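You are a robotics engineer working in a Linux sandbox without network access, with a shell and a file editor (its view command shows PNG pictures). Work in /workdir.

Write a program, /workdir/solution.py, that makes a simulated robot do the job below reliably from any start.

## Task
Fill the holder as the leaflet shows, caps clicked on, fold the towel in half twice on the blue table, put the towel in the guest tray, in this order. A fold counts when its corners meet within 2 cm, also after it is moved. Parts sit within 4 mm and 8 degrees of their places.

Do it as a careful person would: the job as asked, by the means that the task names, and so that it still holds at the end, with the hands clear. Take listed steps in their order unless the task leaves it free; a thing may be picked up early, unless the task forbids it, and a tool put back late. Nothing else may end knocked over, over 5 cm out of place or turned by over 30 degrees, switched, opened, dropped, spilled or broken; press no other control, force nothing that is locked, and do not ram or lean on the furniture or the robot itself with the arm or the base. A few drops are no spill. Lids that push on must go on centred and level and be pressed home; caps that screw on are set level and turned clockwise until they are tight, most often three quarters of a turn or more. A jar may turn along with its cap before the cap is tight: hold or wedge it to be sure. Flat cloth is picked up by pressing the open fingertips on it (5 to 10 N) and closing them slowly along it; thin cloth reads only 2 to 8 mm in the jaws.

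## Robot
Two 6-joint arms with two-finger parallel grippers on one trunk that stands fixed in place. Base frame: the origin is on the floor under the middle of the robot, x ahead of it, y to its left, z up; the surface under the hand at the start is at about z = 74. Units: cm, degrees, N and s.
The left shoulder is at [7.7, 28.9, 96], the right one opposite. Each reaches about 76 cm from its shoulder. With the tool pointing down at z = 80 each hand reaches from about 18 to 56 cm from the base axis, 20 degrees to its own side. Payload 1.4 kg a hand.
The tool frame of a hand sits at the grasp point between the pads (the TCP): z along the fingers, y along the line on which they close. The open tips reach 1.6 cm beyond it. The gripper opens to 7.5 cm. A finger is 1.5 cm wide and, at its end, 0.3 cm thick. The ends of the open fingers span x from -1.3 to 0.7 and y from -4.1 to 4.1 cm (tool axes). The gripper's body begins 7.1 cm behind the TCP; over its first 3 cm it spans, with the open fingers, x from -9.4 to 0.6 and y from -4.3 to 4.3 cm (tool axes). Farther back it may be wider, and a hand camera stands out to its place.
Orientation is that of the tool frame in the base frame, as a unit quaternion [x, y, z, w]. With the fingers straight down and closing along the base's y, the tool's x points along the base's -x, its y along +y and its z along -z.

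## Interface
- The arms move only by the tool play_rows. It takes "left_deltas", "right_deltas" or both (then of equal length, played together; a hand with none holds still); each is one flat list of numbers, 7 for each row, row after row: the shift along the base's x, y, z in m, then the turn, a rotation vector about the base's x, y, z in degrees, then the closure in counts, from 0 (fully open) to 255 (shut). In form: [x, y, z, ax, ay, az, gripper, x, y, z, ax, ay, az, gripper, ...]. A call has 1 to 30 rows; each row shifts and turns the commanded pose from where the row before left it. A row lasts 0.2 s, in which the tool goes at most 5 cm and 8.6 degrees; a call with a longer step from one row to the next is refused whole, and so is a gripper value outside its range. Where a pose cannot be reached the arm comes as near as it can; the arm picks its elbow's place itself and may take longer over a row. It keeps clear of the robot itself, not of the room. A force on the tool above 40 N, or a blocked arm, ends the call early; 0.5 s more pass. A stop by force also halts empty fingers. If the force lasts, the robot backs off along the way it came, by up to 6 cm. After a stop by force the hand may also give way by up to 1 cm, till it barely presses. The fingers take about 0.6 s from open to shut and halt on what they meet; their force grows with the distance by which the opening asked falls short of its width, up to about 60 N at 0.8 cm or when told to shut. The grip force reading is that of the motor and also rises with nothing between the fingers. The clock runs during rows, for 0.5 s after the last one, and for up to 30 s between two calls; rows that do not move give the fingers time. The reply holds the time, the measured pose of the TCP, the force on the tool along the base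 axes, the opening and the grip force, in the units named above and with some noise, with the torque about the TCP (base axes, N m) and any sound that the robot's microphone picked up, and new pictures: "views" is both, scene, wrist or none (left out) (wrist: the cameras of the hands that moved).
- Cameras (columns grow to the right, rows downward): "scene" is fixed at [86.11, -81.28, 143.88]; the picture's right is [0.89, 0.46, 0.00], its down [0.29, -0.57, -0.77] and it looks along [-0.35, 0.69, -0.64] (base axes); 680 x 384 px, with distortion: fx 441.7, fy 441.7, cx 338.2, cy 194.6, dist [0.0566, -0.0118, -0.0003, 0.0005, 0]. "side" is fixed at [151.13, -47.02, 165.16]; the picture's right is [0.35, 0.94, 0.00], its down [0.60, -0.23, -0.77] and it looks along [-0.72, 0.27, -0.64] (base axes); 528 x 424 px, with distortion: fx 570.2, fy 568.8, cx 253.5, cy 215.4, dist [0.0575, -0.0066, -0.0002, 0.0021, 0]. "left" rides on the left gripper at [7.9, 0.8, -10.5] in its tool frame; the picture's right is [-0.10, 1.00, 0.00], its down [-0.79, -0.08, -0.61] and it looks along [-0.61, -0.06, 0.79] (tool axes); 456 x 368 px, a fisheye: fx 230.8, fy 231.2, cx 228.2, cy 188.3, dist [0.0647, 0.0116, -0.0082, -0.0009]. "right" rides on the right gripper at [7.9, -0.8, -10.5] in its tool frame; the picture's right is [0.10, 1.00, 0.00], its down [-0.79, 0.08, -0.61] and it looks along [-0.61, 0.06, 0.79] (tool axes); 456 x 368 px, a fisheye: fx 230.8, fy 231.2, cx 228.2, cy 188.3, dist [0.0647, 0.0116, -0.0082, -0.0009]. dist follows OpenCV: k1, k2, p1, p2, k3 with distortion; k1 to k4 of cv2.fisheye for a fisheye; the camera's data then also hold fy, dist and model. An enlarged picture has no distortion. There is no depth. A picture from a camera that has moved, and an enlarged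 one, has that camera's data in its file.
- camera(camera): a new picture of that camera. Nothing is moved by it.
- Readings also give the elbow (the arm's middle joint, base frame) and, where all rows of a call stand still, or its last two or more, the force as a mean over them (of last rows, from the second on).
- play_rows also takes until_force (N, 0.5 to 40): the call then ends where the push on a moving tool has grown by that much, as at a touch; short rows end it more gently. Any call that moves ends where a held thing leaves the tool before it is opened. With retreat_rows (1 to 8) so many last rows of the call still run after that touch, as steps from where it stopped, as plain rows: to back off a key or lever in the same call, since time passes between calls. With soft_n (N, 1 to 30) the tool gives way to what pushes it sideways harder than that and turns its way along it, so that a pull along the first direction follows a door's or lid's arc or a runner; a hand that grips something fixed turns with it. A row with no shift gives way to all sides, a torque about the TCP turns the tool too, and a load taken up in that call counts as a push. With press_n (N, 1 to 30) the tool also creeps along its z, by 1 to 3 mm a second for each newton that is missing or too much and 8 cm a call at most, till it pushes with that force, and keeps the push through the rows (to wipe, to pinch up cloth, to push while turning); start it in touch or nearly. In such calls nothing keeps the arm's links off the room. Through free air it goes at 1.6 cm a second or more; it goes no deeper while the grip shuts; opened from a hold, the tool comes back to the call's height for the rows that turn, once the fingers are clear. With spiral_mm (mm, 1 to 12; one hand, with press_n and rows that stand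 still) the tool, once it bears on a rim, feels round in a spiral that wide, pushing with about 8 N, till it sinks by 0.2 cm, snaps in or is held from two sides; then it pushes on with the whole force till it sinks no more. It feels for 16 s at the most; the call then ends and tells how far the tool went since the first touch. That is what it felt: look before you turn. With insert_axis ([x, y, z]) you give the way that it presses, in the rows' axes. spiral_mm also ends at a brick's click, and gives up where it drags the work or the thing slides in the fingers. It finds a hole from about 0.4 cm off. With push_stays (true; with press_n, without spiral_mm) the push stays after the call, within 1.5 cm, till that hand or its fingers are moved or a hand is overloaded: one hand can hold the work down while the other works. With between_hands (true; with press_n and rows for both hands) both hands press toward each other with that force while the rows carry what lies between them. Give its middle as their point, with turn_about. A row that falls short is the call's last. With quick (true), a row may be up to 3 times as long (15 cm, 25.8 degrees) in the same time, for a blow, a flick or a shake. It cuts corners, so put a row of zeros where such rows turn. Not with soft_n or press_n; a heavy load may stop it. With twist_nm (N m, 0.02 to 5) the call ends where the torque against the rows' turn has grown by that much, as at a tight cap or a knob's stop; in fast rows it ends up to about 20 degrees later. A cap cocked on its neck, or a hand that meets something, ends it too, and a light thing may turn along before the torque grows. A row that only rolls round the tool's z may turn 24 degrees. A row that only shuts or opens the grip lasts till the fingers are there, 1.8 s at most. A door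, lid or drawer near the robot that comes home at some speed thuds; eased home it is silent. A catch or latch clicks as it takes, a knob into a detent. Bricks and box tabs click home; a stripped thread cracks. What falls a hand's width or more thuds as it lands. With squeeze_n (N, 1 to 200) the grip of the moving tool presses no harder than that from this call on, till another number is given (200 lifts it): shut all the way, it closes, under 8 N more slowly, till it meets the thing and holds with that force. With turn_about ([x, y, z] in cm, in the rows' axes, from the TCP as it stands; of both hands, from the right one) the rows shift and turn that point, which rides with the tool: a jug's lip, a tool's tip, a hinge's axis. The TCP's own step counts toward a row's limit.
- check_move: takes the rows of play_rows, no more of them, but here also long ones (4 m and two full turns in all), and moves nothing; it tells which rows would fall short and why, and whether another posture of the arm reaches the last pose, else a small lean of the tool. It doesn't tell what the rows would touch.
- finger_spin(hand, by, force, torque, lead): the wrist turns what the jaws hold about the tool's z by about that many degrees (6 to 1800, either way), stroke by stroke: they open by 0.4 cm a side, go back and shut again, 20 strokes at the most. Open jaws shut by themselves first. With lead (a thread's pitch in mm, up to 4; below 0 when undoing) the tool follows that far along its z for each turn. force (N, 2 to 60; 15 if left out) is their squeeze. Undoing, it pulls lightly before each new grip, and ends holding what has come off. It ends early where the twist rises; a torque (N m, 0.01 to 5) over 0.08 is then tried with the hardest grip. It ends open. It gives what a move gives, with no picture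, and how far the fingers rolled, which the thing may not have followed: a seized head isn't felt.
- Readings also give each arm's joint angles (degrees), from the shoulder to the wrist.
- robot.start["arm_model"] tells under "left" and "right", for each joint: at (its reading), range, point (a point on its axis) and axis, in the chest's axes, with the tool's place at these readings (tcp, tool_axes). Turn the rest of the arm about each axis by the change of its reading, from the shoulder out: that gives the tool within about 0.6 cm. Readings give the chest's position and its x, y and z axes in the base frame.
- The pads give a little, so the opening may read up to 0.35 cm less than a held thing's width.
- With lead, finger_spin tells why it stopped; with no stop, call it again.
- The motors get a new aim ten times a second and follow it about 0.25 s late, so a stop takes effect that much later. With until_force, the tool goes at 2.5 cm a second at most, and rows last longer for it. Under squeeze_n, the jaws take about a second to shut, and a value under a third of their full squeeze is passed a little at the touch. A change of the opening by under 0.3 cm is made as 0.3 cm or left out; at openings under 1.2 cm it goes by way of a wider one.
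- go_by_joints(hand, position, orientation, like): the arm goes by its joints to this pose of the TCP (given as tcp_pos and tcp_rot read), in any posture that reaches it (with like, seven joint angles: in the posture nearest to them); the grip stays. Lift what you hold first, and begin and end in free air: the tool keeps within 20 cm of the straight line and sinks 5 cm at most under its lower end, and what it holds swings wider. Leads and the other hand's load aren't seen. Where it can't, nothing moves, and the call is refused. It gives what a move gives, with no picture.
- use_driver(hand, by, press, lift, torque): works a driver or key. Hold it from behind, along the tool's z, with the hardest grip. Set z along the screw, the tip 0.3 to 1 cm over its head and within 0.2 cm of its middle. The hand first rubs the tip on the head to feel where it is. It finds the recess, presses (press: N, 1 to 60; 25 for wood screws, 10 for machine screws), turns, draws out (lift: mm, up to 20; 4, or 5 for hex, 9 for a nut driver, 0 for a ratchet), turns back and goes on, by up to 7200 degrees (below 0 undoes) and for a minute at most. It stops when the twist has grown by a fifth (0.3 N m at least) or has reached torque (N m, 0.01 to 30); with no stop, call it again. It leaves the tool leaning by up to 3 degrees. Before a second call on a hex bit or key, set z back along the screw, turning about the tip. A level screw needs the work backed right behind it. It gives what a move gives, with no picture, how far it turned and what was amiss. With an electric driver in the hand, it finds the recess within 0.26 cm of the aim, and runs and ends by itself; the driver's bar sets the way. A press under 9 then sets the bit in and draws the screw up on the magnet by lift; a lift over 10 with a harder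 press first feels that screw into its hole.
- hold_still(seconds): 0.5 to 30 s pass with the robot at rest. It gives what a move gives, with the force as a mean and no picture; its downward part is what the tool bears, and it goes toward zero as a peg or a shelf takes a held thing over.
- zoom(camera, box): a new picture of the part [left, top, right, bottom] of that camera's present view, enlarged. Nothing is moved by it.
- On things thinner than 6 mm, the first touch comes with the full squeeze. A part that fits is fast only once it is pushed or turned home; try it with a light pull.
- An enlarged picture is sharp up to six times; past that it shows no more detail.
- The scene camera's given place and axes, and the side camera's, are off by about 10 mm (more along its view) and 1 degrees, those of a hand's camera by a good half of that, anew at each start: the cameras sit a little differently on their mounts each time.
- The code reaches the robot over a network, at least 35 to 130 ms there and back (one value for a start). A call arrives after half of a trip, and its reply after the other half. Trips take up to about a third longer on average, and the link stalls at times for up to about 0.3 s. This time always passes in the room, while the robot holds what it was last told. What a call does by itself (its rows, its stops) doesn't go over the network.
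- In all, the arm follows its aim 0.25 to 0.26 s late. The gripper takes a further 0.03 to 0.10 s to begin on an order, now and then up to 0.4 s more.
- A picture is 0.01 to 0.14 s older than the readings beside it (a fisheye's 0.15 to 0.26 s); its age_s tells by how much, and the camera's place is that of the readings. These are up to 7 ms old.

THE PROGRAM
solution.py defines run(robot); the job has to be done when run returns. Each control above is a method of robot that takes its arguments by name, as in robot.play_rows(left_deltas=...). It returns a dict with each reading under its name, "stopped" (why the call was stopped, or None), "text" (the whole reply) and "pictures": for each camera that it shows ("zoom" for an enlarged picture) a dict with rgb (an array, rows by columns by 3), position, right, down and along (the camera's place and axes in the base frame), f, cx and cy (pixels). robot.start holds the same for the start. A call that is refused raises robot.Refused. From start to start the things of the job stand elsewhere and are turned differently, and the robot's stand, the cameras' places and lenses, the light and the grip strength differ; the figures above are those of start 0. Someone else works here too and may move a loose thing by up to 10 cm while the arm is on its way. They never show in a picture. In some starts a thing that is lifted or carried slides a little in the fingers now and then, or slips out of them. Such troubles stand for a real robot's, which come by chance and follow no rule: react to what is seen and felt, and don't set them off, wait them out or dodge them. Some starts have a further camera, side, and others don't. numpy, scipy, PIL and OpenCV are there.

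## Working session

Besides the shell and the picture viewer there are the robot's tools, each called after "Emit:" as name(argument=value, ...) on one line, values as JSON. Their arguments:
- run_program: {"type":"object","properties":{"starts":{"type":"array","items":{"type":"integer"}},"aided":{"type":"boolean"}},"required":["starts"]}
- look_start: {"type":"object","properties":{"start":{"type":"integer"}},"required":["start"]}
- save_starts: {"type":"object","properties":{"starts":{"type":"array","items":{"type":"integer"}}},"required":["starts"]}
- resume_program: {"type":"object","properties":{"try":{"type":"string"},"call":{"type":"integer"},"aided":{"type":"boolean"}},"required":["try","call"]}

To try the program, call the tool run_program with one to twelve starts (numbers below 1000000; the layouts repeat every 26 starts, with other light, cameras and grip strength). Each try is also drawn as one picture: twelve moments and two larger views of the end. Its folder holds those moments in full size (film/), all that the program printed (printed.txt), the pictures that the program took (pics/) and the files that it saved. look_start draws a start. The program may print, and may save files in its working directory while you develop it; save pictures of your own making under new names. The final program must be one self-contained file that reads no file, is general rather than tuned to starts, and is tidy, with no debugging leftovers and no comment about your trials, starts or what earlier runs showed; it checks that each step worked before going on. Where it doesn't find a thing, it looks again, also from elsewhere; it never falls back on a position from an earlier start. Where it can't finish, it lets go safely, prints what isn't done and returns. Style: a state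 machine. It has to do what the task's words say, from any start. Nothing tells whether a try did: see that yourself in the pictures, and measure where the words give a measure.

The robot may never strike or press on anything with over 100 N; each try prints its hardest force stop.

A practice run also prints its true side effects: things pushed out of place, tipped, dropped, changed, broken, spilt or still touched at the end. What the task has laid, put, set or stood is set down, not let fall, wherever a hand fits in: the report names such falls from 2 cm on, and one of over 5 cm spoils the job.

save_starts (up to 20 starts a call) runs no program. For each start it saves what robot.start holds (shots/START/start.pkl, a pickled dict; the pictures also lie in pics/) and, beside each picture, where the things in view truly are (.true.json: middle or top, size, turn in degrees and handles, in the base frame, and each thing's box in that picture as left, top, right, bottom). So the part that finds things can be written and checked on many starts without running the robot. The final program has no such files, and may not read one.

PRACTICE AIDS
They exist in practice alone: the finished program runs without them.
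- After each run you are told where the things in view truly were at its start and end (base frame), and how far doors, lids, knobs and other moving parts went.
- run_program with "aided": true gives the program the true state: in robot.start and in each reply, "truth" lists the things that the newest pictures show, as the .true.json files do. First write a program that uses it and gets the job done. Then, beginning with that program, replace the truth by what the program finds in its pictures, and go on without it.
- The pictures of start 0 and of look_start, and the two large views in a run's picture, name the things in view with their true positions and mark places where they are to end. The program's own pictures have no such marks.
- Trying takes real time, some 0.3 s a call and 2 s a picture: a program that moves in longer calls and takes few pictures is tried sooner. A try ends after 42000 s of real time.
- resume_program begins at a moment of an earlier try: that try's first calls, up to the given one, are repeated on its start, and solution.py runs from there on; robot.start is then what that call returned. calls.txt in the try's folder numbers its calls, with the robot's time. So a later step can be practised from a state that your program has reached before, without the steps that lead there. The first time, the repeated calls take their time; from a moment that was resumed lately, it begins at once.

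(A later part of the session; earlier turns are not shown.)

```bash
cd /workdir && cat src/j_job.py
```

```text
# ---------------------------------------------------------------------------------------------
# The state machine
# ---------------------------------------------------------------------------------------------

MOST_UNFOLDINGS = 40


class Job:
    def __init__(self, robot):
        self.link, self.scene = Link(robot), Scene()
        self.arms = self.left, self.right = [Arm(hand, self.link, self.scene) for hand in HANDS]
        self.left.other, self.right.other = self.right, self.left
        self.way = self.missing = None
        self.troubles = self.searches = self.picks = self.folds = self.refolds = 0
        self.towel = self.tips = self.ends = self.open_side = self.laid_at = None
        self.spread_site = self.fold_site = None
        self.unfoldings, self.let_go_at, self.shifted = [], [], False
        self.chance = np.random.default_rng(0)

    def survey(self):
        scene, pictures = self.scene, self.link.readings['pictures']
        views = []
        for camera in ('side', 'scene'):
            if camera in pictures:
                views.append(scene.view(camera, pictures[camera]))
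                scene.observe(views[-1])
        views += [arm.take_in(pictures[arm.hand]) for arm in self.arms]
        scene.find_fixtures(views)
        for arm in (self.right, self.left):
            arm.other.park()
            feet = np.array([scene.foot(thing) for thing in scene.things if thing.support > 0.45])
            holder = place(scene.holder)
            targets = [feet.mean(0), holder, (feet.mean(0) + holder) / 2] * 2
            if arm is self.right:
                targets = [holder, carry(scene.holder, [20, -12, 0]), (feet.mean(0) + holder) / 2] * 2
            views += [view for view in (look_at(arm, target) for target in targets) if view]
        scene.find_fixtures(views)
        return 'choose'

    def target(self, kind):
        """Where a thing of this kind goes next, and the bottle that a cap would go on."""
        if kind != CAP:
            return self.scene.hole(kind), None
        bottle = next(bottle for bottle in map(self.scene.seated, BOTTLES[3::-1]) if not bottle.capped)
        return self.scene.foot(bottle) + CAP_SEAT * UP, bottle

    def choose(self):
        """Bottles first, then caps; the far end of the holder before the near one."""
        scene = self.scene
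        wanted = [kind for kind in BOTTLES[::-1] if not scene.seated(kind)]
        if not wanted and all(scene.seated(kind).capped for kind in BOTTLES[:4]):
            return 'inspect'
        self.missing = next((kind for kind in wanted or [CAP] if not scene.loose(kind)), None)
        if self.missing is not None:
            return 'search'
        ways = [plan_carry(self.arms, thing, *self.target(kind)) for kind in wanted or [CAP] for thing in scene.loose(kind)]
        ways = [way for way in ways if way]
        if not ways:
            raise Trouble('there is no way to grip the things that are left')
        self.way = min(ways, key=lambda way: way.cost - 3 * way.thing.kind + 4 * way.thing.failures)
        return 'pick' if self.picks < 60 else 'give_up'

    def search(self):
        self.searches += 1
        target = self.scene.place_to_search(self.missing)
        if (target is None or self.searches > 10) and self.missing == CAP and not self.shifted:
            return 'shift_towel'
        if target is None or self.searches > 50:
            return 'give_up'
        look_with_either(self.arms, target, 0.3)
        return 'choose'

    def pick(self):
        self.picks += 1
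        self.way.thing.failures += 1
        pick_up(self.way)
        return 'put'

    def put(self):
        if not self.way.final:
            set_down(self.way)
        elif self.way.thing.kind == CAP:
            press_cap(self.way, self.target(CAP)[1])
        else:
            seat_bottle(self.way)
        return 'choose'

    def recover(self):
        """After trouble: find out what the hands still hold, get clear of the work and look."""
        holding = [arm for arm in self.arms if holds_cloth(arm)]
        if holding:
            put_down(holding)
        for arm in self.arms:
            if arm.load and arm.gap < width_of(arm.load.kind) - 0.9:
                self.scene.lose(arm.load, load_foot(arm))
                arm.load = None
            if arm.load and self.way.snapped:
                self.target(CAP)[1].capped = True
                let_go(arm)
            arm.rise()
            if arm.load:
                return 'replan'
        return 'choose' if self.scene.sought else 'view_towel'

    def replan(self):
        """The hand still holds its load: it tries once more, then sets the thing down to grip it anew."""
        way, arm = self.way, self.way.arm
        check_load(arm)
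        target, bottle = self.target(arm.load.kind)
        held = {(arm, way.slant): (0, way.pick)}
        again = cheapest_carry(way.thing, held, target, grasp_options([arm], arm.load.kind, target, 1.0, [bottle]), True)
        if again is None or way.setbacks:
            again = relay([arm], way.thing, held) or relay([arm], way.thing, held, None, 90) or again
        if again is None:
            raise Trouble(f'there is no place for the {NAMES[arm.load.kind]}')
        self.way, again.setbacks = again, way.setbacks + 1
        return 'put'

    def look_at_towel(self):
        scene = self.scene
        around = self.towel.middle if self.towel else scene.heap.mean(0) if len(scene.heap) else spot_towel(self.arms)
        around, self.laid_at = at_height(around, TABLE_Z) if self.laid_at is None else self.laid_at, None
        self.towel = survey_towel(self.arms, around, 2 ** self.folds)
        return self.towel

    def best_tips(self):
        """The towel's tips, those first that are most like corners; chance keeps a vain try from repeating."""
        return sorted(self.tips, key=lambda tip: self.chance.normal(0, 0.1) - tip.likeness - norm(tip.point - self.towel.middle) / 25)

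    def shift_towel(self):
        """A cap that is nowhere to be seen may lie under the towel."""
        scene, towel = self.scene, self.look_at_towel()
        self.tips = towel.tips()
        lanes = carry(sites(scene, 28, 16)[0], [(8, 9, 0), (8, -9, 0)])
        lanes = lanes[np.argsort(abs(norm(lanes.mean(1) - towel.middle) - 30) + abs(scene.inset(lanes) - 19).max(1))[:3]]
        shake_out(plan_shake(self.arms, self.best_tips(), lanes), towel)
        self.shifted, self.laid_at = True, lanes[0].mean(0)
        scene.find_heap(self.look_at_towel().views + fixed_views(self.link, scene))
        scene.search_anew(CAP, towel.middle)
        return 'choose'

    def inspect(self):
        """Looks whether the holder is filled as it should be; from then on only the towel and the tray matter."""
        scene = self.scene
        views = [view for kind in (ORANGE, PINK) for view in look_with_either(self.arms, scene.hole(kind) + 4 * UP, 0.5)]
        for bottle in map(scene.seated, BOTTLES):
            if scene.absent(views, bottle):
                scene.lose(bottle, scene.foot(bottle))
                return 'choose'
        scene.things, scene.sought = [thing for thing in scene.things if thing.seated], ()
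        self.troubles = 0
        look_at_tray(self.arms)
        return 'view_towel'

    def view_towel(self):
        """Judges from the towel's outline how far the folding has got. An untidy towel is opened and folded again."""
        towel = self.look_at_towel()
        if self.scene.tray_moved(towel.views) or self.fold_site is None:
            self.spread_site, self.fold_site = spreading_site(self.arms), folding_site(self.arms)
        if self.folds:
            near_side, depth, length = towel.box(self.open_side)
            self.ends = Corner.pair(near_side, length)[::self.fold_site[1]]
            in_tray = self.scene.within_tray(towel.points).min() > -2
            leeway = 1.5 + in_tray + 0.5 * self.refolds
            neat = abs(depth - SHORT / 2 - 0.9) < leeway and towel.area > 0.8 * depth * length
            if neat and self.folds == 2 and abs(length - LONG / 2 - 0.5) < leeway:
                return 'finish' if in_tray else 'stow'
            if neat and abs(length - LONG - 0.7) < leeway:
                self.folds = 1
                return 'fold_across'
            self.refolds += 1
        self.folds, self.tips = 0, towel.tips()
        return 'fold_lengthwise' if len(self.unfoldings) < MOST_UNFOLDINGS else 'give_up'

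    def shake_out(self):
        site, depth = self.spread_site
        lanes = carry(site @ shift(grid([depth / 2], [0, 3, -3, 6, -6, 9, -9], [0])), [(0, 24, 0), (0, -24, 0)])
        lane = lanes[self.scene.gap(lanes + UP).min(1).clip(0, 6).argmax()]
        self.unfoldings.append('shake')
        self.let_go_at = []
        shake_out(plan_shake(self.arms, self.best_tips(), [lane]), self.towel)
        self.laid_at = lane.mean(0)
        return 'view_towel'

    def spread_out(self):
        """Lifts the towel by two tips that lie far apart; those that hung lowest the last time are the surest."""
        site, depth = self.spread_site
        just_held = {min(self.tips, key=lambda tip: norm(tip.point - nip)) for nip in self.let_go_at}
        pairs = [pair for pair in combinations(self.tips, 2) if set(pair) != just_held
                 and norm(pair[0].point - pair[1].point) > SHORT + 3 and self.towel.promise(*pair) > 0.1]
        uphill = site[:3, 0] * 0.03 * (self.unfoldings[-1:] != ['shake'])
        pairs.sort(key=lambda pair: (pair[0].point + pair[1].point) @ uphill - self.towel.promise(*pair) + self.chance.normal(0, 0.05))
        plans = (plan_spread(self.arms, pair, site) for pair in pairs)
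        courses = next(filter(None, plans), None) if 'shake' in self.unfoldings[-5:] else None
        if courses is None:
            return 'shake_out'
        self.unfoldings.append('spread')
        spread_out(courses, self.towel, site, depth)
        self.let_go_at = [nip_of(arm) for arm in self.arms]
        self.laid_at = carry(site, [depth / 2, 0, 0])
        return 'view_towel'

    def fold_lengthwise(self):
        site, flap_side = self.fold_site
        worth_trying = self.towel.area > 0.58 * LONG * SHORT and self.unfoldings[-3:] != ['fold'] * 3
        least = 0.85 - 0.01 * len(self.unfoldings)
        plan = plan_fold(self.arms, self.towel, self.best_tips(), site, least) if worth_trying else None
        if plan is None:
            return 'spread_out'
        self.unfoldings.append('fold')
        edge = fold_lengthwise(*plan, site, flap_side)
        if edge is None:
            lay_out(plan[0], *self.spread_site)
            self.let_go_at = [nip_of(arm) for arm in self.arms]
            self.laid_at = carry(self.spread_site[0], [SHORT / 2, 0, 0])
        else:
            self.folds, self.open_side, self.laid_at = 1, azimuth(edge[:3, 0]), carry(edge, [SHORT / 4, 0, 0])
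        return 'view_towel'

    def fold_across(self):
        fold_across(self.arms, *self.ends)
        self.folds, self.laid_at = 2, carry(self.ends[1].pose, [SHORT / 4, -self.ends[1].side * LONG / 4, 0])
        return 'view_towel'

    def stow(self):
        corner = self.ends[1]
        look_at_tray(self.arms)
        arm, stance = take_stack(self.arms, corner)
        self.open_side = lay_stack(arm, corner.side, stance)
        self.laid_at = place(self.scene.tray) + 0.8 * UP
        return 'view_towel'

    def finish(self):
        self.withdraw()
        print('Done: the holder is filled and the folded towel lies in the tray.')

    def give_up(self):
        self.withdraw()
        for kind in BOTTLES:
            bottle = self.scene.seated(kind)
            if bottle is None:
                print(f'Not done: the {NAMES[kind]} is not in the holder.')
            if kind != PURPLE and not (bottle and bottle.capped):
                print(f'Not done: the {NAMES[kind]} has no cap on.')
        print(f'Not done: the towel does not lie folded in the tray; {self.folds} of its 2 folds are made.')

    def withdraw(self):
        """Sets down what the hands still hold and takes them away from the work."""
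        for arm in self.arms:
            try:
                if arm.load or holds_cloth(arm):
                    put_down([arm])
                arm.park()
            except Trouble as trouble:
                print(f'The {arm.hand} arm stays where it is: {trouble}.')

    STATES = ('survey', 'choose', 'search', 'pick', 'put', 'recover', 'replan', 'shift_towel', 'inspect', 'view_towel',
              'shake_out', 'spread_out', 'fold_lengthwise', 'fold_across', 'stow', 'finish', 'give_up')

    def work(self, state):
        """Runs the states, each of which names the next one."""
        while state in self.STATES:
            try:
                state = getattr(self, state)()
            except Trouble as trouble:
                print(f'Setback in {state}: {trouble}.')
                self.troubles += 1
                state = 'recover' if self.troubles < (10 if self.scene.sought else 25) else 'give_up'


def run(robot):
    Job(robot).work('survey')
```

```bash
cd /workdir && cat src/i_folding.py
```

```text
# ---------------------------------------------------------------------------------------------
# Handling the towel
# ---------------------------------------------------------------------------------------------

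SETBACK = 0.7
FLIP_LEAN = 10


def nip_of(arm):
    return place(arm.pose @ shift(NIP))


def holds_cloth(arm):
    return arm.load is None and arm.closure > 250 and arm.gap > 0.03 and arm.reading('finger_force') > 1.5


def sweep(paths, speed=3.0, held=True):
    """Leads the fingertips of one hand or both through their poses, in step."""
    ways = {arm: np.concatenate([[arm.command], arm.linkage.tool(arm.aim_for(np.array(poses)))]) @ shift(NIP)
            for arm, poses in paths.items()}
    steps = np.array([difference(way[:-1], way[1:]) for way in ways.values()])
    time = np.r_[0, np.cumsum(np.maximum(norm(steps[..., :3]) / speed, norm(steps[..., 3:]) / 7).max(0) + 1e-6)]
    moments = np.interp(eased(int(np.ceil(1.32 * time[-1]))) * time[-1], time, np.arange(len(time)))
    legs = np.minimum(moments.astype(int), len(time) - 2)
    rows = {arm: arm.rows(np.concatenate([between(way[leg], way[leg + 1], [moment - leg]) for leg, moment in zip(legs, moments)])
                          @ shift(-NIP)) for arm, way in ways.items()}
    reply = next(iter(paths)).link.play(rows)
    if reply['stopped']:
        raise Trouble(f'the hands stopped: {reply["stopped"]}')
    if held and not all(map(holds_cloth, paths)):
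        raise Trouble('the towel has slipped from the fingers')


def note_lag(arms):
    """The lag that friction has left will be much the same after a further move in the same direction."""
    for arm in arms:
        arm.lag = (arm.linkage.solve(arm.command)[0] - arm.reach(arm.pose)[0]).clip(-2 * PLAY, 2 * PLAY)


def nip_hem(arm, grip, hem, stance):
    """Presses the open fingertips down astride a hem and closes them slowly while the inner one stands still."""
    closed = np.linspace(0, grip.opening - 0.8, 11)
    outer_finger = hem.frames(stroke(grip.along, grip.CLEAR - closed, 0, np.linspace(*grip.leans, 11), 0))
    poses = outer_finger @ shift(np.outer((closed - grip.opening) / 2, [0, hem.side, 0])) @ stance
    arm.line(raised(poses[0], 4))
    arm.approach(raised(poses[0], 1.5))
    arm.line(poses[0], 0.7)
    press = dict(press_n=6, insert_axis=[0, 0, -1])
    arm.grip(grip.opening, 3, squeeze_n=200, **press)
    rows = arm.rows(poses)
    rows[:, 2], rows[:, 6] = 0, closure_for(grip.opening - closed[1:])
    arm.link.play({arm: rows}, **press)
    arm.link.play({arm: np.c_[np.zeros((2, 6)), [255, 255]]})
    if not holds_cloth(arm):
        arm.grip(grip.opening)
        raise Trouble('the fingers have missed the towel')


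def pinch(course, footprint):
    """Takes hold of the tip at which a course begins."""
    arm, grip, poses = course.arm, course.grip, course.poses()
    arm.rise()
    arm.travel(poses[2], grip.opening)
    if not footprint.still_there(arm.look()):
        raise Trouble('the towel has been moved')
    nip_hem(arm, grip, course.hem, inverse(course.hem.frames(grip.start)[1]) @ poses[0])


def look_at_corner(arm, grip, corner, pose):
    arm.rise()
    arm.travel(pose, grip.opening)
    seen = corner.fitted([arm.look()], grip.layers)
    if seen.score < FLAT - 0.15:
        raise Trouble('a corner of the towel does not lie as it did')
    return seen


def grip_edge(arm, grip, corner, poses):
    """Looks at a corner from the first pose and pinches the hem beside it in the stance of the second."""
    seen = look_at_corner(arm, grip, corner, poses[0])
    nip_hem(arm, grip, seen, inverse(corner.frames(grip.start)[1]) @ poses[1])
    return seen


def release(arms, opening=3.0, ways_out=None):
    """Opens slowly, so that the hem unbends, draws the fingers out from under it and goes up."""
    arms[0].link.play({arm: np.c_[np.zeros((6, 6)), np.linspace(arm.closure, closure_for(opening), 7)[1:]] for arm in arms})
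    if ways_out:
        sweep(dict(zip(arms, ways_out)), 1.0, held=False)
    for arm in arms:
        arm.rise(1.5)


def stretch(arms):
    """Draws the hands apart till the towel is taut between them, and eases off. Gives their distance."""
    left, right = arms
    way = unit((nip_of(left) - nip_of(right)) * (1, 1, 0))

    def widen(by):
        left.link.play({arm: [np.r_[way * by / 400 * arm.linkage.side, 0, 0, 0, 255]] * 2 for arm in arms})
        return norm(nip_of(left) - nip_of(right))

    spans = [0, widen(1.5)]
    while spans[-1] - spans[-2] > 0.8 and spans[-1] < DIAGONAL - 3:
        spans.append(widen(1.5))
    if not all(map(holds_cloth, arms)):
        raise Trouble('the towel has slipped from the fingers')
    return spans[-1] - 0.3


def spread_out(courses, footprint, site, depth):
    for course in courses:
        pinch(course, footprint)
    sweep({course.arm: course.poses()[1:] for course in courses})
    lay_out(courses, site, depth)


def lay_out(holds, site, depth):
    """Draws the towel taut as it hangs at the end of these courses, and lays it out away from the robot."""
    arms = [hold.arm for hold in holds]
    span = stretch(arms)
    for height in np.arange(np.clip(LONG * SHORT / (span + 3) + 3, 27, 37), 22, -2):
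        courses = [hanging_course(hold.arm, hold.facing, end.frames(spreading_stroke(height, depth)))
                   for hold, end in zip(holds, Corner.pair(site, span))]
        if all(np.isfinite(course.cost) for course in courses):
            break
    sweep({course.arm: course.poses()[:1] for course in courses})
    sweep({course.arm: course.poses()[1:] for course in courses}, 2.5)
    release(arms)


def shake_out(course, footprint):
    """Lets the towel hang from one hand, which untangles it, and lays it down at full length."""
    arm, poses = course.arm, course.poses()
    arm.other.park()
    pinch(course, footprint)
    sweep({arm: poses[1:7]}, 4)
    sweep({arm: poses[7:]})
    release([arm])


def fold_lengthwise(courses, corners, site, flap_side):
    """Hangs the towel from the ends of a long edge, lays half of it down and sets these corners on the lower ones.

    The upper half will run on the inside of the second fold, so it is set back a little from the flap's end.
    Gives the middle of the strip's open side; if the lower edge does not come to lie flat, the towel is left hanging.
    """
    arms = [course.arm for course in courses]
    for course, corner in zip(courses, corners):
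        seen = look_at_corner(course.arm, HEM_GRIP, corner, course.poses()[0])
        stance = inverse(corner.long_hem(course.facing).frames(HEM_GRIP.start)[1]) @ course.poses()[1]
        nip_hem(course.arm, HEM_GRIP, seen.long_hem(course.facing), stance)
    sweep({course.arm: course.poses()[2:len(PEEL) + 1] for course in courses})
    span, lower = stretch(arms), Corner.pair(site)

    def follow(rows, speed, setback=0.0):
        ends = Corner.pair(edge_between(*lower) @ shift([0, -flap_side * setback, 0]), span + 2 * INSET)
        sweep({course.arm: hem_course(course.arm, course.facing, (end, rows)).poses(course.costs.argmin())
               for course, end in zip(courses, ends)}, speed)

    follow(FIRST_FOLD[:-4], 2)
    for look in range(4):
        seen = [corner.fitted([arm.look()], 1, 4 if look else 6, 20) for arm, corner in zip(arms, lower)]
        flat = min(corner.score for corner in seen) > FLAT - 0.1 and abs(norm(seen[0].point - seen[1].point) - LONG) < 1.5
        if not flat:
            follow(FIRST_FOLD[[-7, -9, 0]], 2)
            return None
        expected, lower = lower, Corner.pair(edge_between(*seen))
        if look and max(norm(corner.point - before.point) for corner, before in zip(lower, expected)) < 1:
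            break
        follow(FIRST_FOLD[[-4]], 1.5, SETBACK)
    follow(FIRST_FOLD[-3:-1], 1.5, SETBACK)
    note_lag(arms)
    follow(FIRST_FOLD[-1:], 1, SETBACK)
    release(arms)
    return edge_between(*lower)


def fold_across(arms, flap, end):
    """Flips one end of the strip onto the other."""
    course = cheapest(Course.along(arm, STRIP_GRIP.opening, (flap, SECOND_FOLD)) for arm in arms)
    arm, stance, poses = course.arm, course.costs.argmin(), course.poses()
    arm.other.park()
    end = look_at_corner(arm, STRIP_GRIP, end, poses[0])
    flap = grip_edge(arm, STRIP_GRIP, flap, poses[1:])
    arc = SECOND_FOLD[3:]
    from_flap, to_end = flap.frames(arc), Corner(end.pose @ shift([0, flap.side * LONG, 0]), flap.side).frames(arc)
    shares = np.linspace(0, 1.1, len(arc)).clip(0, 1)
    frames = np.concatenate([between(a, b, [share]) for a, b, share in zip(from_flap, to_end, shares)])
    poses = Course(arm, frames @ turn(0, flap.side * FLIP_LEAN * shares), arc[:, 4], 3, leans=flap.side * LEANS[2:]).poses(stance)
    sweep({arm: poses[:-2]}, 2.5)
    note_lag([arm])
    sweep({arm: poses[-2:-1]}, 1.5)
    release([arm], 3.0, [poses[-1:]])


def take_stack(arms, corner):
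    """Lifts the folded towel by the end with its corners. Gives the arm and its stance."""
    courses = [Course.along(arm, STACK_GRIP.opening, (corner, LIFT_STACK)) for arm in arms]
    costs = np.array([course.costs + Berth(course.arm, corner.side).costs for course in courses])
    index, stance = np.unravel_index(costs.argmin(), costs.shape)
    if np.isinf(costs.min()):
        raise Trouble('no arm reaches from the towel to the tray')
    arm, poses = arms[index], courses[index].poses(stance)
    arm.other.park()
    grip_edge(arm, STACK_GRIP, corner, poses)
    sweep({arm: poses[2:]})
    return arm, stance


def lay_stack(arm, side, stance):
    """Swings the hanging stack over the tray and lays it in. Gives the heading of its short edges."""
    scene = arm.scene
    for _ in range(3):
        poses = Berth(arm, side).poses(stance)
        sweep({arm: swing_to(arm, poses[0])})
        if not scene.tray_moved([arm.look()] + fixed_views(arm.link, scene)):
            break
    sweep({arm: poses[1:]}, 2)
    release([arm], 4.0)
    return azimuth(poses[-1][:3, 1]) - 90


def put_down(arms):
    """Brings whatever the hands still hold well over the table, lowers it as far as there is room, and lets go of it."""
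    paths = {}
    for arm in arms:
        height = max(0, (load_foot(arm)[2] if arm.load else nip_of(arm)[2] - 3) - TABLE_Z)
        inward = np.clip(17 - arm.scene.inset(nip_of(arm)), 0, 2 * height) * arm.scene.table[:3, 1]
        paths[arm] = [arm.pose]
        for step in (inward * (arm.load is None), -height * UP):
            way = shift(np.linspace(0, step, 24)) @ paths[arm][-1]
            paths[arm].append(way[np.argmin(np.r_[np.isfinite(effort(arm, way[1:], 3.5)), False])])
    sweep(paths, held=False)
    for arm in arms:
        arm.load = None
    release(arms, 4.2)
```

```bash
cd /workdir && cat src/h_strokes.py
```

```text
# ---------------------------------------------------------------------------------------------
# Planning the ways of the towel
# ---------------------------------------------------------------------------------------------

NIP = np.array([0.2, 0.0, 1.6])
TILTS = np.arange(-25, 76, 7.5)
SWIVELS_ON_CLOTH = np.arange(-60, 61, 20)
LEANS = np.array([-20, -10, 0, 12, 24, 36, 48])
# Degrees by which the hand's stance may stray: while the cloth lies, while it bends and while it hangs.
FIRM, EASY, FREE = 5, 20, 35
DEAR = 10


class EdgeGrip:
    """A pinch across an edge: one fingertip stays on the cloth, the other sweeps the hem up against it."""

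    CLEAR = 1.2

    def __init__(self, layers, along, opening, leans):
        self.layers, self.along, self.opening, self.leans = layers, along, opening, leans
        self.hem = opening - self.CLEAR
        self.start = np.array([[min(3.5, along + 2), -1, 10, leans[0], EASY], [along, -self.hem, 0, leans[1], FIRM]])


def stroke(along, outward, height, lean, give):
    """A way for the fingertips in the axes of a corner."""
    return np.stack(np.broadcast_arrays(along, outward, height, lean, give), -1).astype(float)


def drawn(sunk, drag, scale):
    """How far the hand has gone ahead once it has sunk so far: it first draws the hanging end straight."""
    return np.maximum(sunk, 0) + drag * (1 - np.exp(-np.maximum(sunk + 1, 0) / scale))


def first_fold_strokes(grip):
    """Peeling the towel up, laying its lower half away from the robot, and bringing the upper half back."""
    sunk, angles = np.array([-4, -2, -0.5, 1, 2.5, 5, 8, 11]), np.radians([90, 70, 55, 35, 20, 0])
    radius, lean = 12.25 - grip.hem, grip.leans[1]
    peel = stroke(0, -grip.hem - np.array([1, 4]), [6, 14], lean, 10)
    lay = stroke(0, -np.minimum(drawn(sunk + 1, 4.5, 2), 14.5), SHORT - grip.hem - sunk, lean, 10)
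    arc = stroke(0, radius * np.cos(angles) - 12.25, 1.7 + 0.9 * radius * np.sin(angles), lean, [10] * 5 + [FIRM])
    return np.r_[grip.start, peel], np.r_[lay, arc]


def second_fold_stroke(grip):
    """A look at the strip's other end, the pinch, an arc to that end, and the way out from under the hem."""
    angles, radius = np.radians(np.arange(18, 181, 18)), LONG / 2 - grip.hem + 0.2
    shares = (1 - np.cos(angles)) / 2
    arc = stroke(grip.along, -grip.hem - 2 * radius * shares, 2.8 * shares + 0.8 * radius * np.sin(angles),
                 np.linspace(grip.leans[1], 5, 10), [EASY] * 9 + [15])
    return np.r_[[(3.5, 3 - LONG, 11, 10, EASY)], grip.start, arc, arc[-1:] + (0, -2.5, 3.5, 0, 0)]


def carry_strokes(grip):
    """Lifting the stack by its corners, and laying it down with the crease first."""
    sunk = np.array([-4, 0, 1.5, 3.5, 6, 10, 14, 17.7])
    ahead, aside = 0.85 * drawn(sunk, 4.7, 4), np.interp(sunk, (2, 17.7), (1.6 * (6.7 - grip.along), 0))
    lift = stroke(grip.along + aside[0] * np.array([0, 0.1, 0.3, 0.6]), -grip.hem - np.array([1, 4, 9, 13]), [5, 11, 17, 23],
                  grip.leans[1], [10, 15, EASY, EASY])
    lay = stroke(grip.along + aside, ahead - ahead[-1] - 3.2, 19 - sunk, np.linspace(35, grip.leans[1], 8), [EASY] + [8] * 6 + [FIRM])
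    return np.r_[grip.start, lift], lay


SHEET_GRIP = EdgeGrip(1, 2.0, 4.2, (9, 15))
HEM_GRIP = EdgeGrip(1, 0, 3.5, (10, 16))
STRIP_GRIP = EdgeGrip(2, 6.5, 5.0, (14, 22))
STACK_GRIP = EdgeGrip(4, 5.0, 7.0, (20, 28))
PEEL, FIRST_FOLD = first_fold_strokes(HEM_GRIP)
SECOND_FOLD = second_fold_stroke(STRIP_GRIP)
LIFT_STACK, LAY_STACK = carry_strokes(STACK_GRIP)


def effort(arm, poses, opening):
    """How awkward poses are for an arm: without end where they are out of reach or something is in the way."""
    angles, slack = arm.reach(poses)
    cost, near = np.full(slack.shape, np.inf), slack > 1
    centres, radii = arm.balls(angles[near], opening)
    over_table = np.where(radii > 1.3, centres[..., 2] - TABLE_Z - 1.5, 9)
    room = (np.minimum(arm.scene.gap(centres, hollow=True), over_table) - radii) * np.where(radii < 0.7, 2.5, 1)
    room = np.minimum(room.min(-1), arm.body_room(angles[near], opening))
    cost[near] = np.where(room > 0.3, 8 / np.minimum(slack[near], 16) + 1 / np.clip(room, 0.3, 3), np.inf)
    return cost


class Course:
    """An arm's way through frames for its fingertips, priced for each stance (tilt) of the hand.

    At each frame the hand may tilt and swivel from that stance by about the degrees given, and lean more or less.
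    """

    def __init__(self, arm, frames, give, opening, swivels=(0,), leans=(0,)):
        stances, choices = grid([0], TILTS), grid(swivels, TILTS, leans)
        holds = turn(0, -choices[:, 2]) @ tool_pose(0 * UP, *choices[:, :2].T) @ shift(-NIP)
        self.options = frames[..., None, :, :] @ holds
        straying = (norm(stances[:, None] - choices[:, :2]) / np.reshape(give, (-1, 1, 1))) ** 2
        leaning = (choices[:, 2] / np.where(place(frames)[..., 2:] > TABLE_Z + 1, 30, 3)) ** 2
        cost = (effort(arm, self.options, opening) + leaning)[..., None, :] + straying
        self.picks, cost = cost.argmin(-1), cost.min(-1)
        self.costs = cost.mean(-2) + 0.3 * cost.max(-2) + abs(TILTS - 10) / 40
        self.arm, self.cost = arm, self.costs.min(-1)

    @classmethod
    def along(cls, arm, opening, *parts, **freedom):
        """The course for strokes, each given with its corner."""
        frames = np.concatenate([corner.frames(rows) for corner, rows in parts], -3)
        return cls(arm, frames, np.concatenate([rows[:, 4] for _, rows in parts]), opening, **freedom)

    def poses(self, stance=None):
        stance = self.costs.argmin() if stance is None else stance
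        if np.isinf(self.costs[stance]):
            raise Trouble(f'the {self.arm.hand} arm has no way with the towel')
        return self.options[np.arange(len(self.options)), self.picks[:, stance]]


def hem_course(arm, facing, *parts, leans=LEANS):
    """The course of a hand that holds the long edge beside a corner; each stroke is given with its corner."""
    course = Course.along(arm, HEM_GRIP.opening, *[(corner.long_hem(facing), rows) for corner, rows in parts], leans=facing * leans)
    course.facing = facing
    return course


def hanging_course(arm, facing, frames, give=FREE, pinches=np.empty((0, 4, 4)), opening=3.0):
    """A course on which the towel hangs from a hand that faces left (1), right (-1) or about ahead (0)."""
    freedom = dict(leans=facing * LEANS) if facing else dict(swivels=SWIVELS_ON_CLOTH)
    gives = [FIRM, 10, EASY][:len(pinches)] + [EASY if facing else give] * len(frames)
    course = Course(arm, np.r_[pinches, frames @ turn(2, 90 * facing) @ turn(0, -12 * facing)], gives, opening, **freedom)
    course.facing = facing
    return course


def cheapest(courses):
    return min(courses, key=lambda course: course.cost)


def apart(courses):
    """The least distance between the two arms along their courses."""
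    (left, left_radii), (right, right_radii) = (course.arm.balls(course.arm.reach(course.poses())[0], 3.5) for course in courses)
    return (norm(left[:, :, None] - right[:, None]) - left_radii[:, None] - right_radii).min()


def room_round(scene, frames, length, depth):
    cloth = carry(frames, grid(np.linspace(0, depth, 6), np.linspace(-0.5, 0.5, 13) * length, [1]))
    return np.minimum(scene.gap(cloth), scene.inset(cloth) - 1.5).min(-1)


def sites(scene, length, depth):
    """Free rectangles on the table, as the middles of their near sides, and the room round them."""
    along, inset, yaw = grid(np.arange(-33, 25, 3), np.arange(4, 17, 1.5), [-16, -8, 0, 8, 16]).T
    along = along + carry(inverse(scene.table), place(scene.holder))[0]
    frames = scene.table @ shift(np.c_[along, inset, 0 * yaw]) @ turn(2, 90 + yaw)
    room = room_round(scene, frames, length, depth)
    return frames[room > 1.5], room[room > 1.5]


class Berth:
    """An arm's ways of laying a stack in the tray: with its corners at either end, and a little askew if need be."""

    def __init__(self, arm, side):
        end, skew, aside, along = grid([0, 180], np.arange(-24, 25, 8), np.arange(-2.4, 2.5, 1.2), [-1.5, 0, 1.5]).T
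        frames = (arm.scene.tray @ turn(2, end) @ shift(np.c_[aside, along, 0 * end]) @ turn(2, skew)
                  @ shift([-SHORT / 4 - 0.7, side * LONG / 4, 0]))
        sideways = abs(skew) / 6 + abs(aside)
        for allowed in (1.4, 2.8, 4.1):
            fits = sideways < allowed
            self.courses = [Course.along(arm, 4, (Corner(frame, side), LAY_STACK), leans=side * LEANS) for frame in frames[fits]]
            costs = np.array([course.costs for course in self.courses]) + (0.6 * sideways ** 2 + abs(along) / 3)[fits, None]
            if costs.min() < DEAR or norm(place(arm.scene.tray) - arm.linkage.base) > 85:
                break
        self.picks, self.costs = costs.argmin(0), costs.min(0)

    def poses(self, stance):
        return self.courses[self.picks[stance]].poses(stance)


def swing_to(arm, goal):
    """The way to a pose on which the hanging stack keeps off the bottles: the arm draws in or rises if need be."""
    shares, ways = np.linspace(0, 1, 13)[1:, None], []
    for delay, inward, lift in grid([1, 3], [0, 6, 12], [0, 4, 8]):
        angles = arm.angles + (arm.reach(goal)[0] - arm.angles) * shares ** (1, delay, delay, delay, 1, 1)
        poses = arm.drift @ arm.calibration.true_links(arm.hand, angles)[:, 6]
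        poses = shift((lift * UP - inward * level(arm.heading_to(place(poses)))) * np.sin(np.pi * shares)) @ poses
        hem = place(poses @ shift(NIP))[:, None] + np.r_[4.5 * CIRCLE, 9 * CIRCLE] - (LONG / 2 + 1) * UP
        room = box_gap(arm.scene.holder, (-13, -1.7, -20), (13, 1.7, CEILING - TABLE_Z), hem).min(1)
        ways.append((effort(arm, poses, 1.5).clip(0, 50).max() + (delay + inward + lift) / 12 - room.clip(-9, 2.5).sum(), poses))
    return min(ways, key=lambda way: way[0])[1]


def hem_costs(arms, edges, rows, leans=LEANS[2::2]):
    """What a stroke costs both arms from the ends of each of these long edges."""
    return sum(np.min([hem_course(arm, facing, (corner, rows), leans=leans).cost for facing in (1, -1)], 0)
               for arm, corner in zip(arms, Corner.pair(edges)))


def folding_site(arms):
    """Where the strip's open side should lie so that all that follows is in reach, and the side of its flap."""
    frames, room = sites(arms[0].scene, LONG + 2, SHORT / 2 + 0.5)
    first = 12 / np.minimum(room, 6) + hem_costs(arms, frames, FIRST_FOLD[[-1]])
    near = first < first.min() + DEAR
    frames, first = frames[near], 12 / np.minimum(room[near], 6) + hem_costs(arms, frames[near], FIRST_FOLD[[0, 7, -1]])
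    frames, first = frames[np.isfinite(first)], first[np.isfinite(first)]
    ends, plans = Corner.pair(frames), []
    for flap, end in (ends, ends[::-1]):
        berths = {arm: Berth(arm, end.side).costs for arm in arms}
        carries = [(Course.along(arm, STACK_GRIP.opening, (end, LIFT_STACK[[1, -1]])).costs + berth).min(-1)
                   for arm, berth in berths.items() if np.isfinite(berth).any()]
        cost = first + np.min(carries, 0, initial=np.inf)
        for index in np.argsort(cost)[:min(40, np.isfinite(cost).sum())]:
            flips = (Corner(flap.pose[index] @ shift([(0, 0, 0), (-2, 0, 0)]), flap.side), SECOND_FOLD[::2])
            second = np.min([Course.along(arm, STRIP_GRIP.opening, flips).cost for arm in arms], 0).clip(0, (np.inf, DEAR)).mean()
            plans.append((cost[index] + second, index, flap.side))
    cost, index, side = min(plans, default=(np.inf, 0, 0))
    if np.isinf(cost):
        raise Trouble('there is no place to fold the towel')
    return frames[index], side


def spreading_stroke(height, depth):
    """Laying the towel from two hands, away from the robot, with its lower edge drawn flat."""
    sunk = np.r_[-2, 0, 1.5, np.linspace(4, height - 4.5, 4)]
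    return stroke(np.minimum(drawn(sunk, 6, 2) - 1.5, depth - 2), 0, height - 2 - sunk, 0, FREE)


def spreading_site(arms):
    """The place where the towel can be laid out deepest with its near corners easy to pinch, and that depth."""
    scene, (frames, _) = arms[0].scene, sites(arms[0].scene, LONG + 4, 16)
    pinches = sum(hem_costs(arms, frames @ shift(stray), PEEL[:2], LEANS[2:3]) for stray in ((-2, 1, 0), (3, -1, 0))) / 2
    near = pinches < pinches.min() + DEAR
    frames, pinches, plans = frames[near], pinches[near], []
    for depth in (26, 24, 22, 19, 16):
        room = room_round(scene, frames, LONG + 4, depth)
        for index in np.flatnonzero(room > 1.5):
            plans.append((pinches[index] + 6 / min(room[index], 4) - depth / 2.5, index, depth))
    for _, index, depth in sorted(plans):
        strokes = [corner.frames(spreading_stroke(29, depth)) for corner in Corner.pair(frames[index], LONG - 2)]
        if all(hanging_course(arm, 0, way).cost < 5 for arm, way in zip(arms, strokes)):
            return frames[index], depth
    raise Trouble('there is no place to spread the towel')


def feasible(courses):
    return all(course.cost < DEAR for course in courses) and apart(courses) > 2


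def plan_fold(arms, footprint, tips, site, least):
    """Both arms' courses for the first fold and the corners they start from, if a long edge lies flat."""
    for pair in permutations([tip for tip in tips if tip.flat and tip.corner.score > least], 2):
        left, right = corners = [tip.corner for tip in pair]
        in_line = max(left.points_to(right.point), right.points_to(left.point)) < 30
        if left.side > right.side and in_line and footprint.promise(*pair) > 2:
            courses = [cheapest(hem_course(arm, facing, (corner, PEEL), (end, FIRST_FOLD)) for facing in (1, -1))
                       for arm, corner, end in zip(arms, corners, Corner.pair(site))]
            if feasible(courses):
                return courses, corners
    return None


def course_from(arm, tip, frames, give, other=None):
    """The easiest course that begins with a pinch at a tip of the towel and goes on through these frames.

    The towel hangs smoothest from a pinch across the edge that leads to the other hand's tip.
    """
    def side_for(heading):
        return 1 if wrap(heading - azimuth(frames[0, :3, 0])) > 0 else -1

    def way(grip, nip, outward, price):
        side = side_for(outward)
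        return grip, Corner(flat_pose(*nip[:2], outward - 90 * side) @ shift([-grip.along, side * grip.hem, 0]), side), 0, price

    corner = tip.corner
    ways = [way(STRIP_GRIP, tip.point - STRIP_GRIP.hem * level(tip.outward), tip.outward + swing, 2 + abs(swing) / 25)
            for swing in (0, -25, 25, -50, 50)]
    if tip.flat:
        ways.append(way(SHEET_GRIP, place(corner.frames(SHEET_GRIP.start)[1]), corner.heading + 90 * corner.side, 1.5))
    if tip.flat and other and corner.points_to(other.point) < 20:
        ways += [(HEM_GRIP, hem, side_for(hem.heading), -1) for hem in map(corner.long_hem, (1, -1))]
    courses = []
    for grip, hem, facing, price in ways:
        pinches = raised(hem.frames(grip.start)[1], np.array([0, 4, 10.5]))
        course = hanging_course(arm, facing, frames, give, pinches, grip.opening + 2)
        fingers = place(hem.frames(stroke(grip.along, np.linspace(-grip.hem, grip.CLEAR, 6), 0, 0, 0)))
        astride_rim = abs(arm.scene.within_tray(fingers)).min() < 1.5
        course.grip, course.hem, course.cost = grip, hem, course.cost + price + DEAR * astride_rim
        courses.append(course)
    return cheapest(courses)


def plan_spread(arms, tips, site):
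    """Both arms' courses from a pinch at two tips of the towel to where it hangs over the site."""
    tips = sorted(tips, key=lambda tip: -tip.point @ site[:3, 1])
    middles = raised(between(edge_between(*tips), site @ shift([-1.5, 0, 0]), [0.1, 0.3, 0.55, 0.8, 1]),
                     np.array([17, 23, 27, 29, 29]))
    ends = Corner.pair(middles, norm(tips[0].point - tips[1].point) - 8)
    courses = [course_from(arm, tip, end.pose, FREE, other) for arm, tip, other, end in zip(arms, tips, tips[::-1], ends)]
    return courses if feasible(courses) else None


def shaking_course(arm, tip, start, end):
    """From a pinch up to where the towel hangs free, and down a slope that lays it out."""
    shares = np.array([(0.1, 0.1, 0.45), (0.3, 0.3, 0.68), (0.65, 0.65, 0.88), (1, 1, 1)])
    nip = tip.point - 3 * level(tip.outward)
    points = np.r_[nip + (start - nip) * shares, np.linspace(start, end, 7)[1:]]
    return course_from(arm, tip, shift(points) @ turn(2, arm.heading_to(points)), 60)


def plan_shake(arms, tips, lanes):
    """The easiest course that hangs the towel from one of its tips, the first if it can be, and lays it in a lane."""
    for tip in tips:
        for height in (48, 43, 38):
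            course = cheapest(shaking_course(arm, tip, start + height * UP, end + 2 * UP)
                              for arm in arms for lane in lanes for start, end in (lane, lane[::-1]))
            if course.cost < DEAR:
                return course
    raise Trouble('no tip of the towel is within reach')
```

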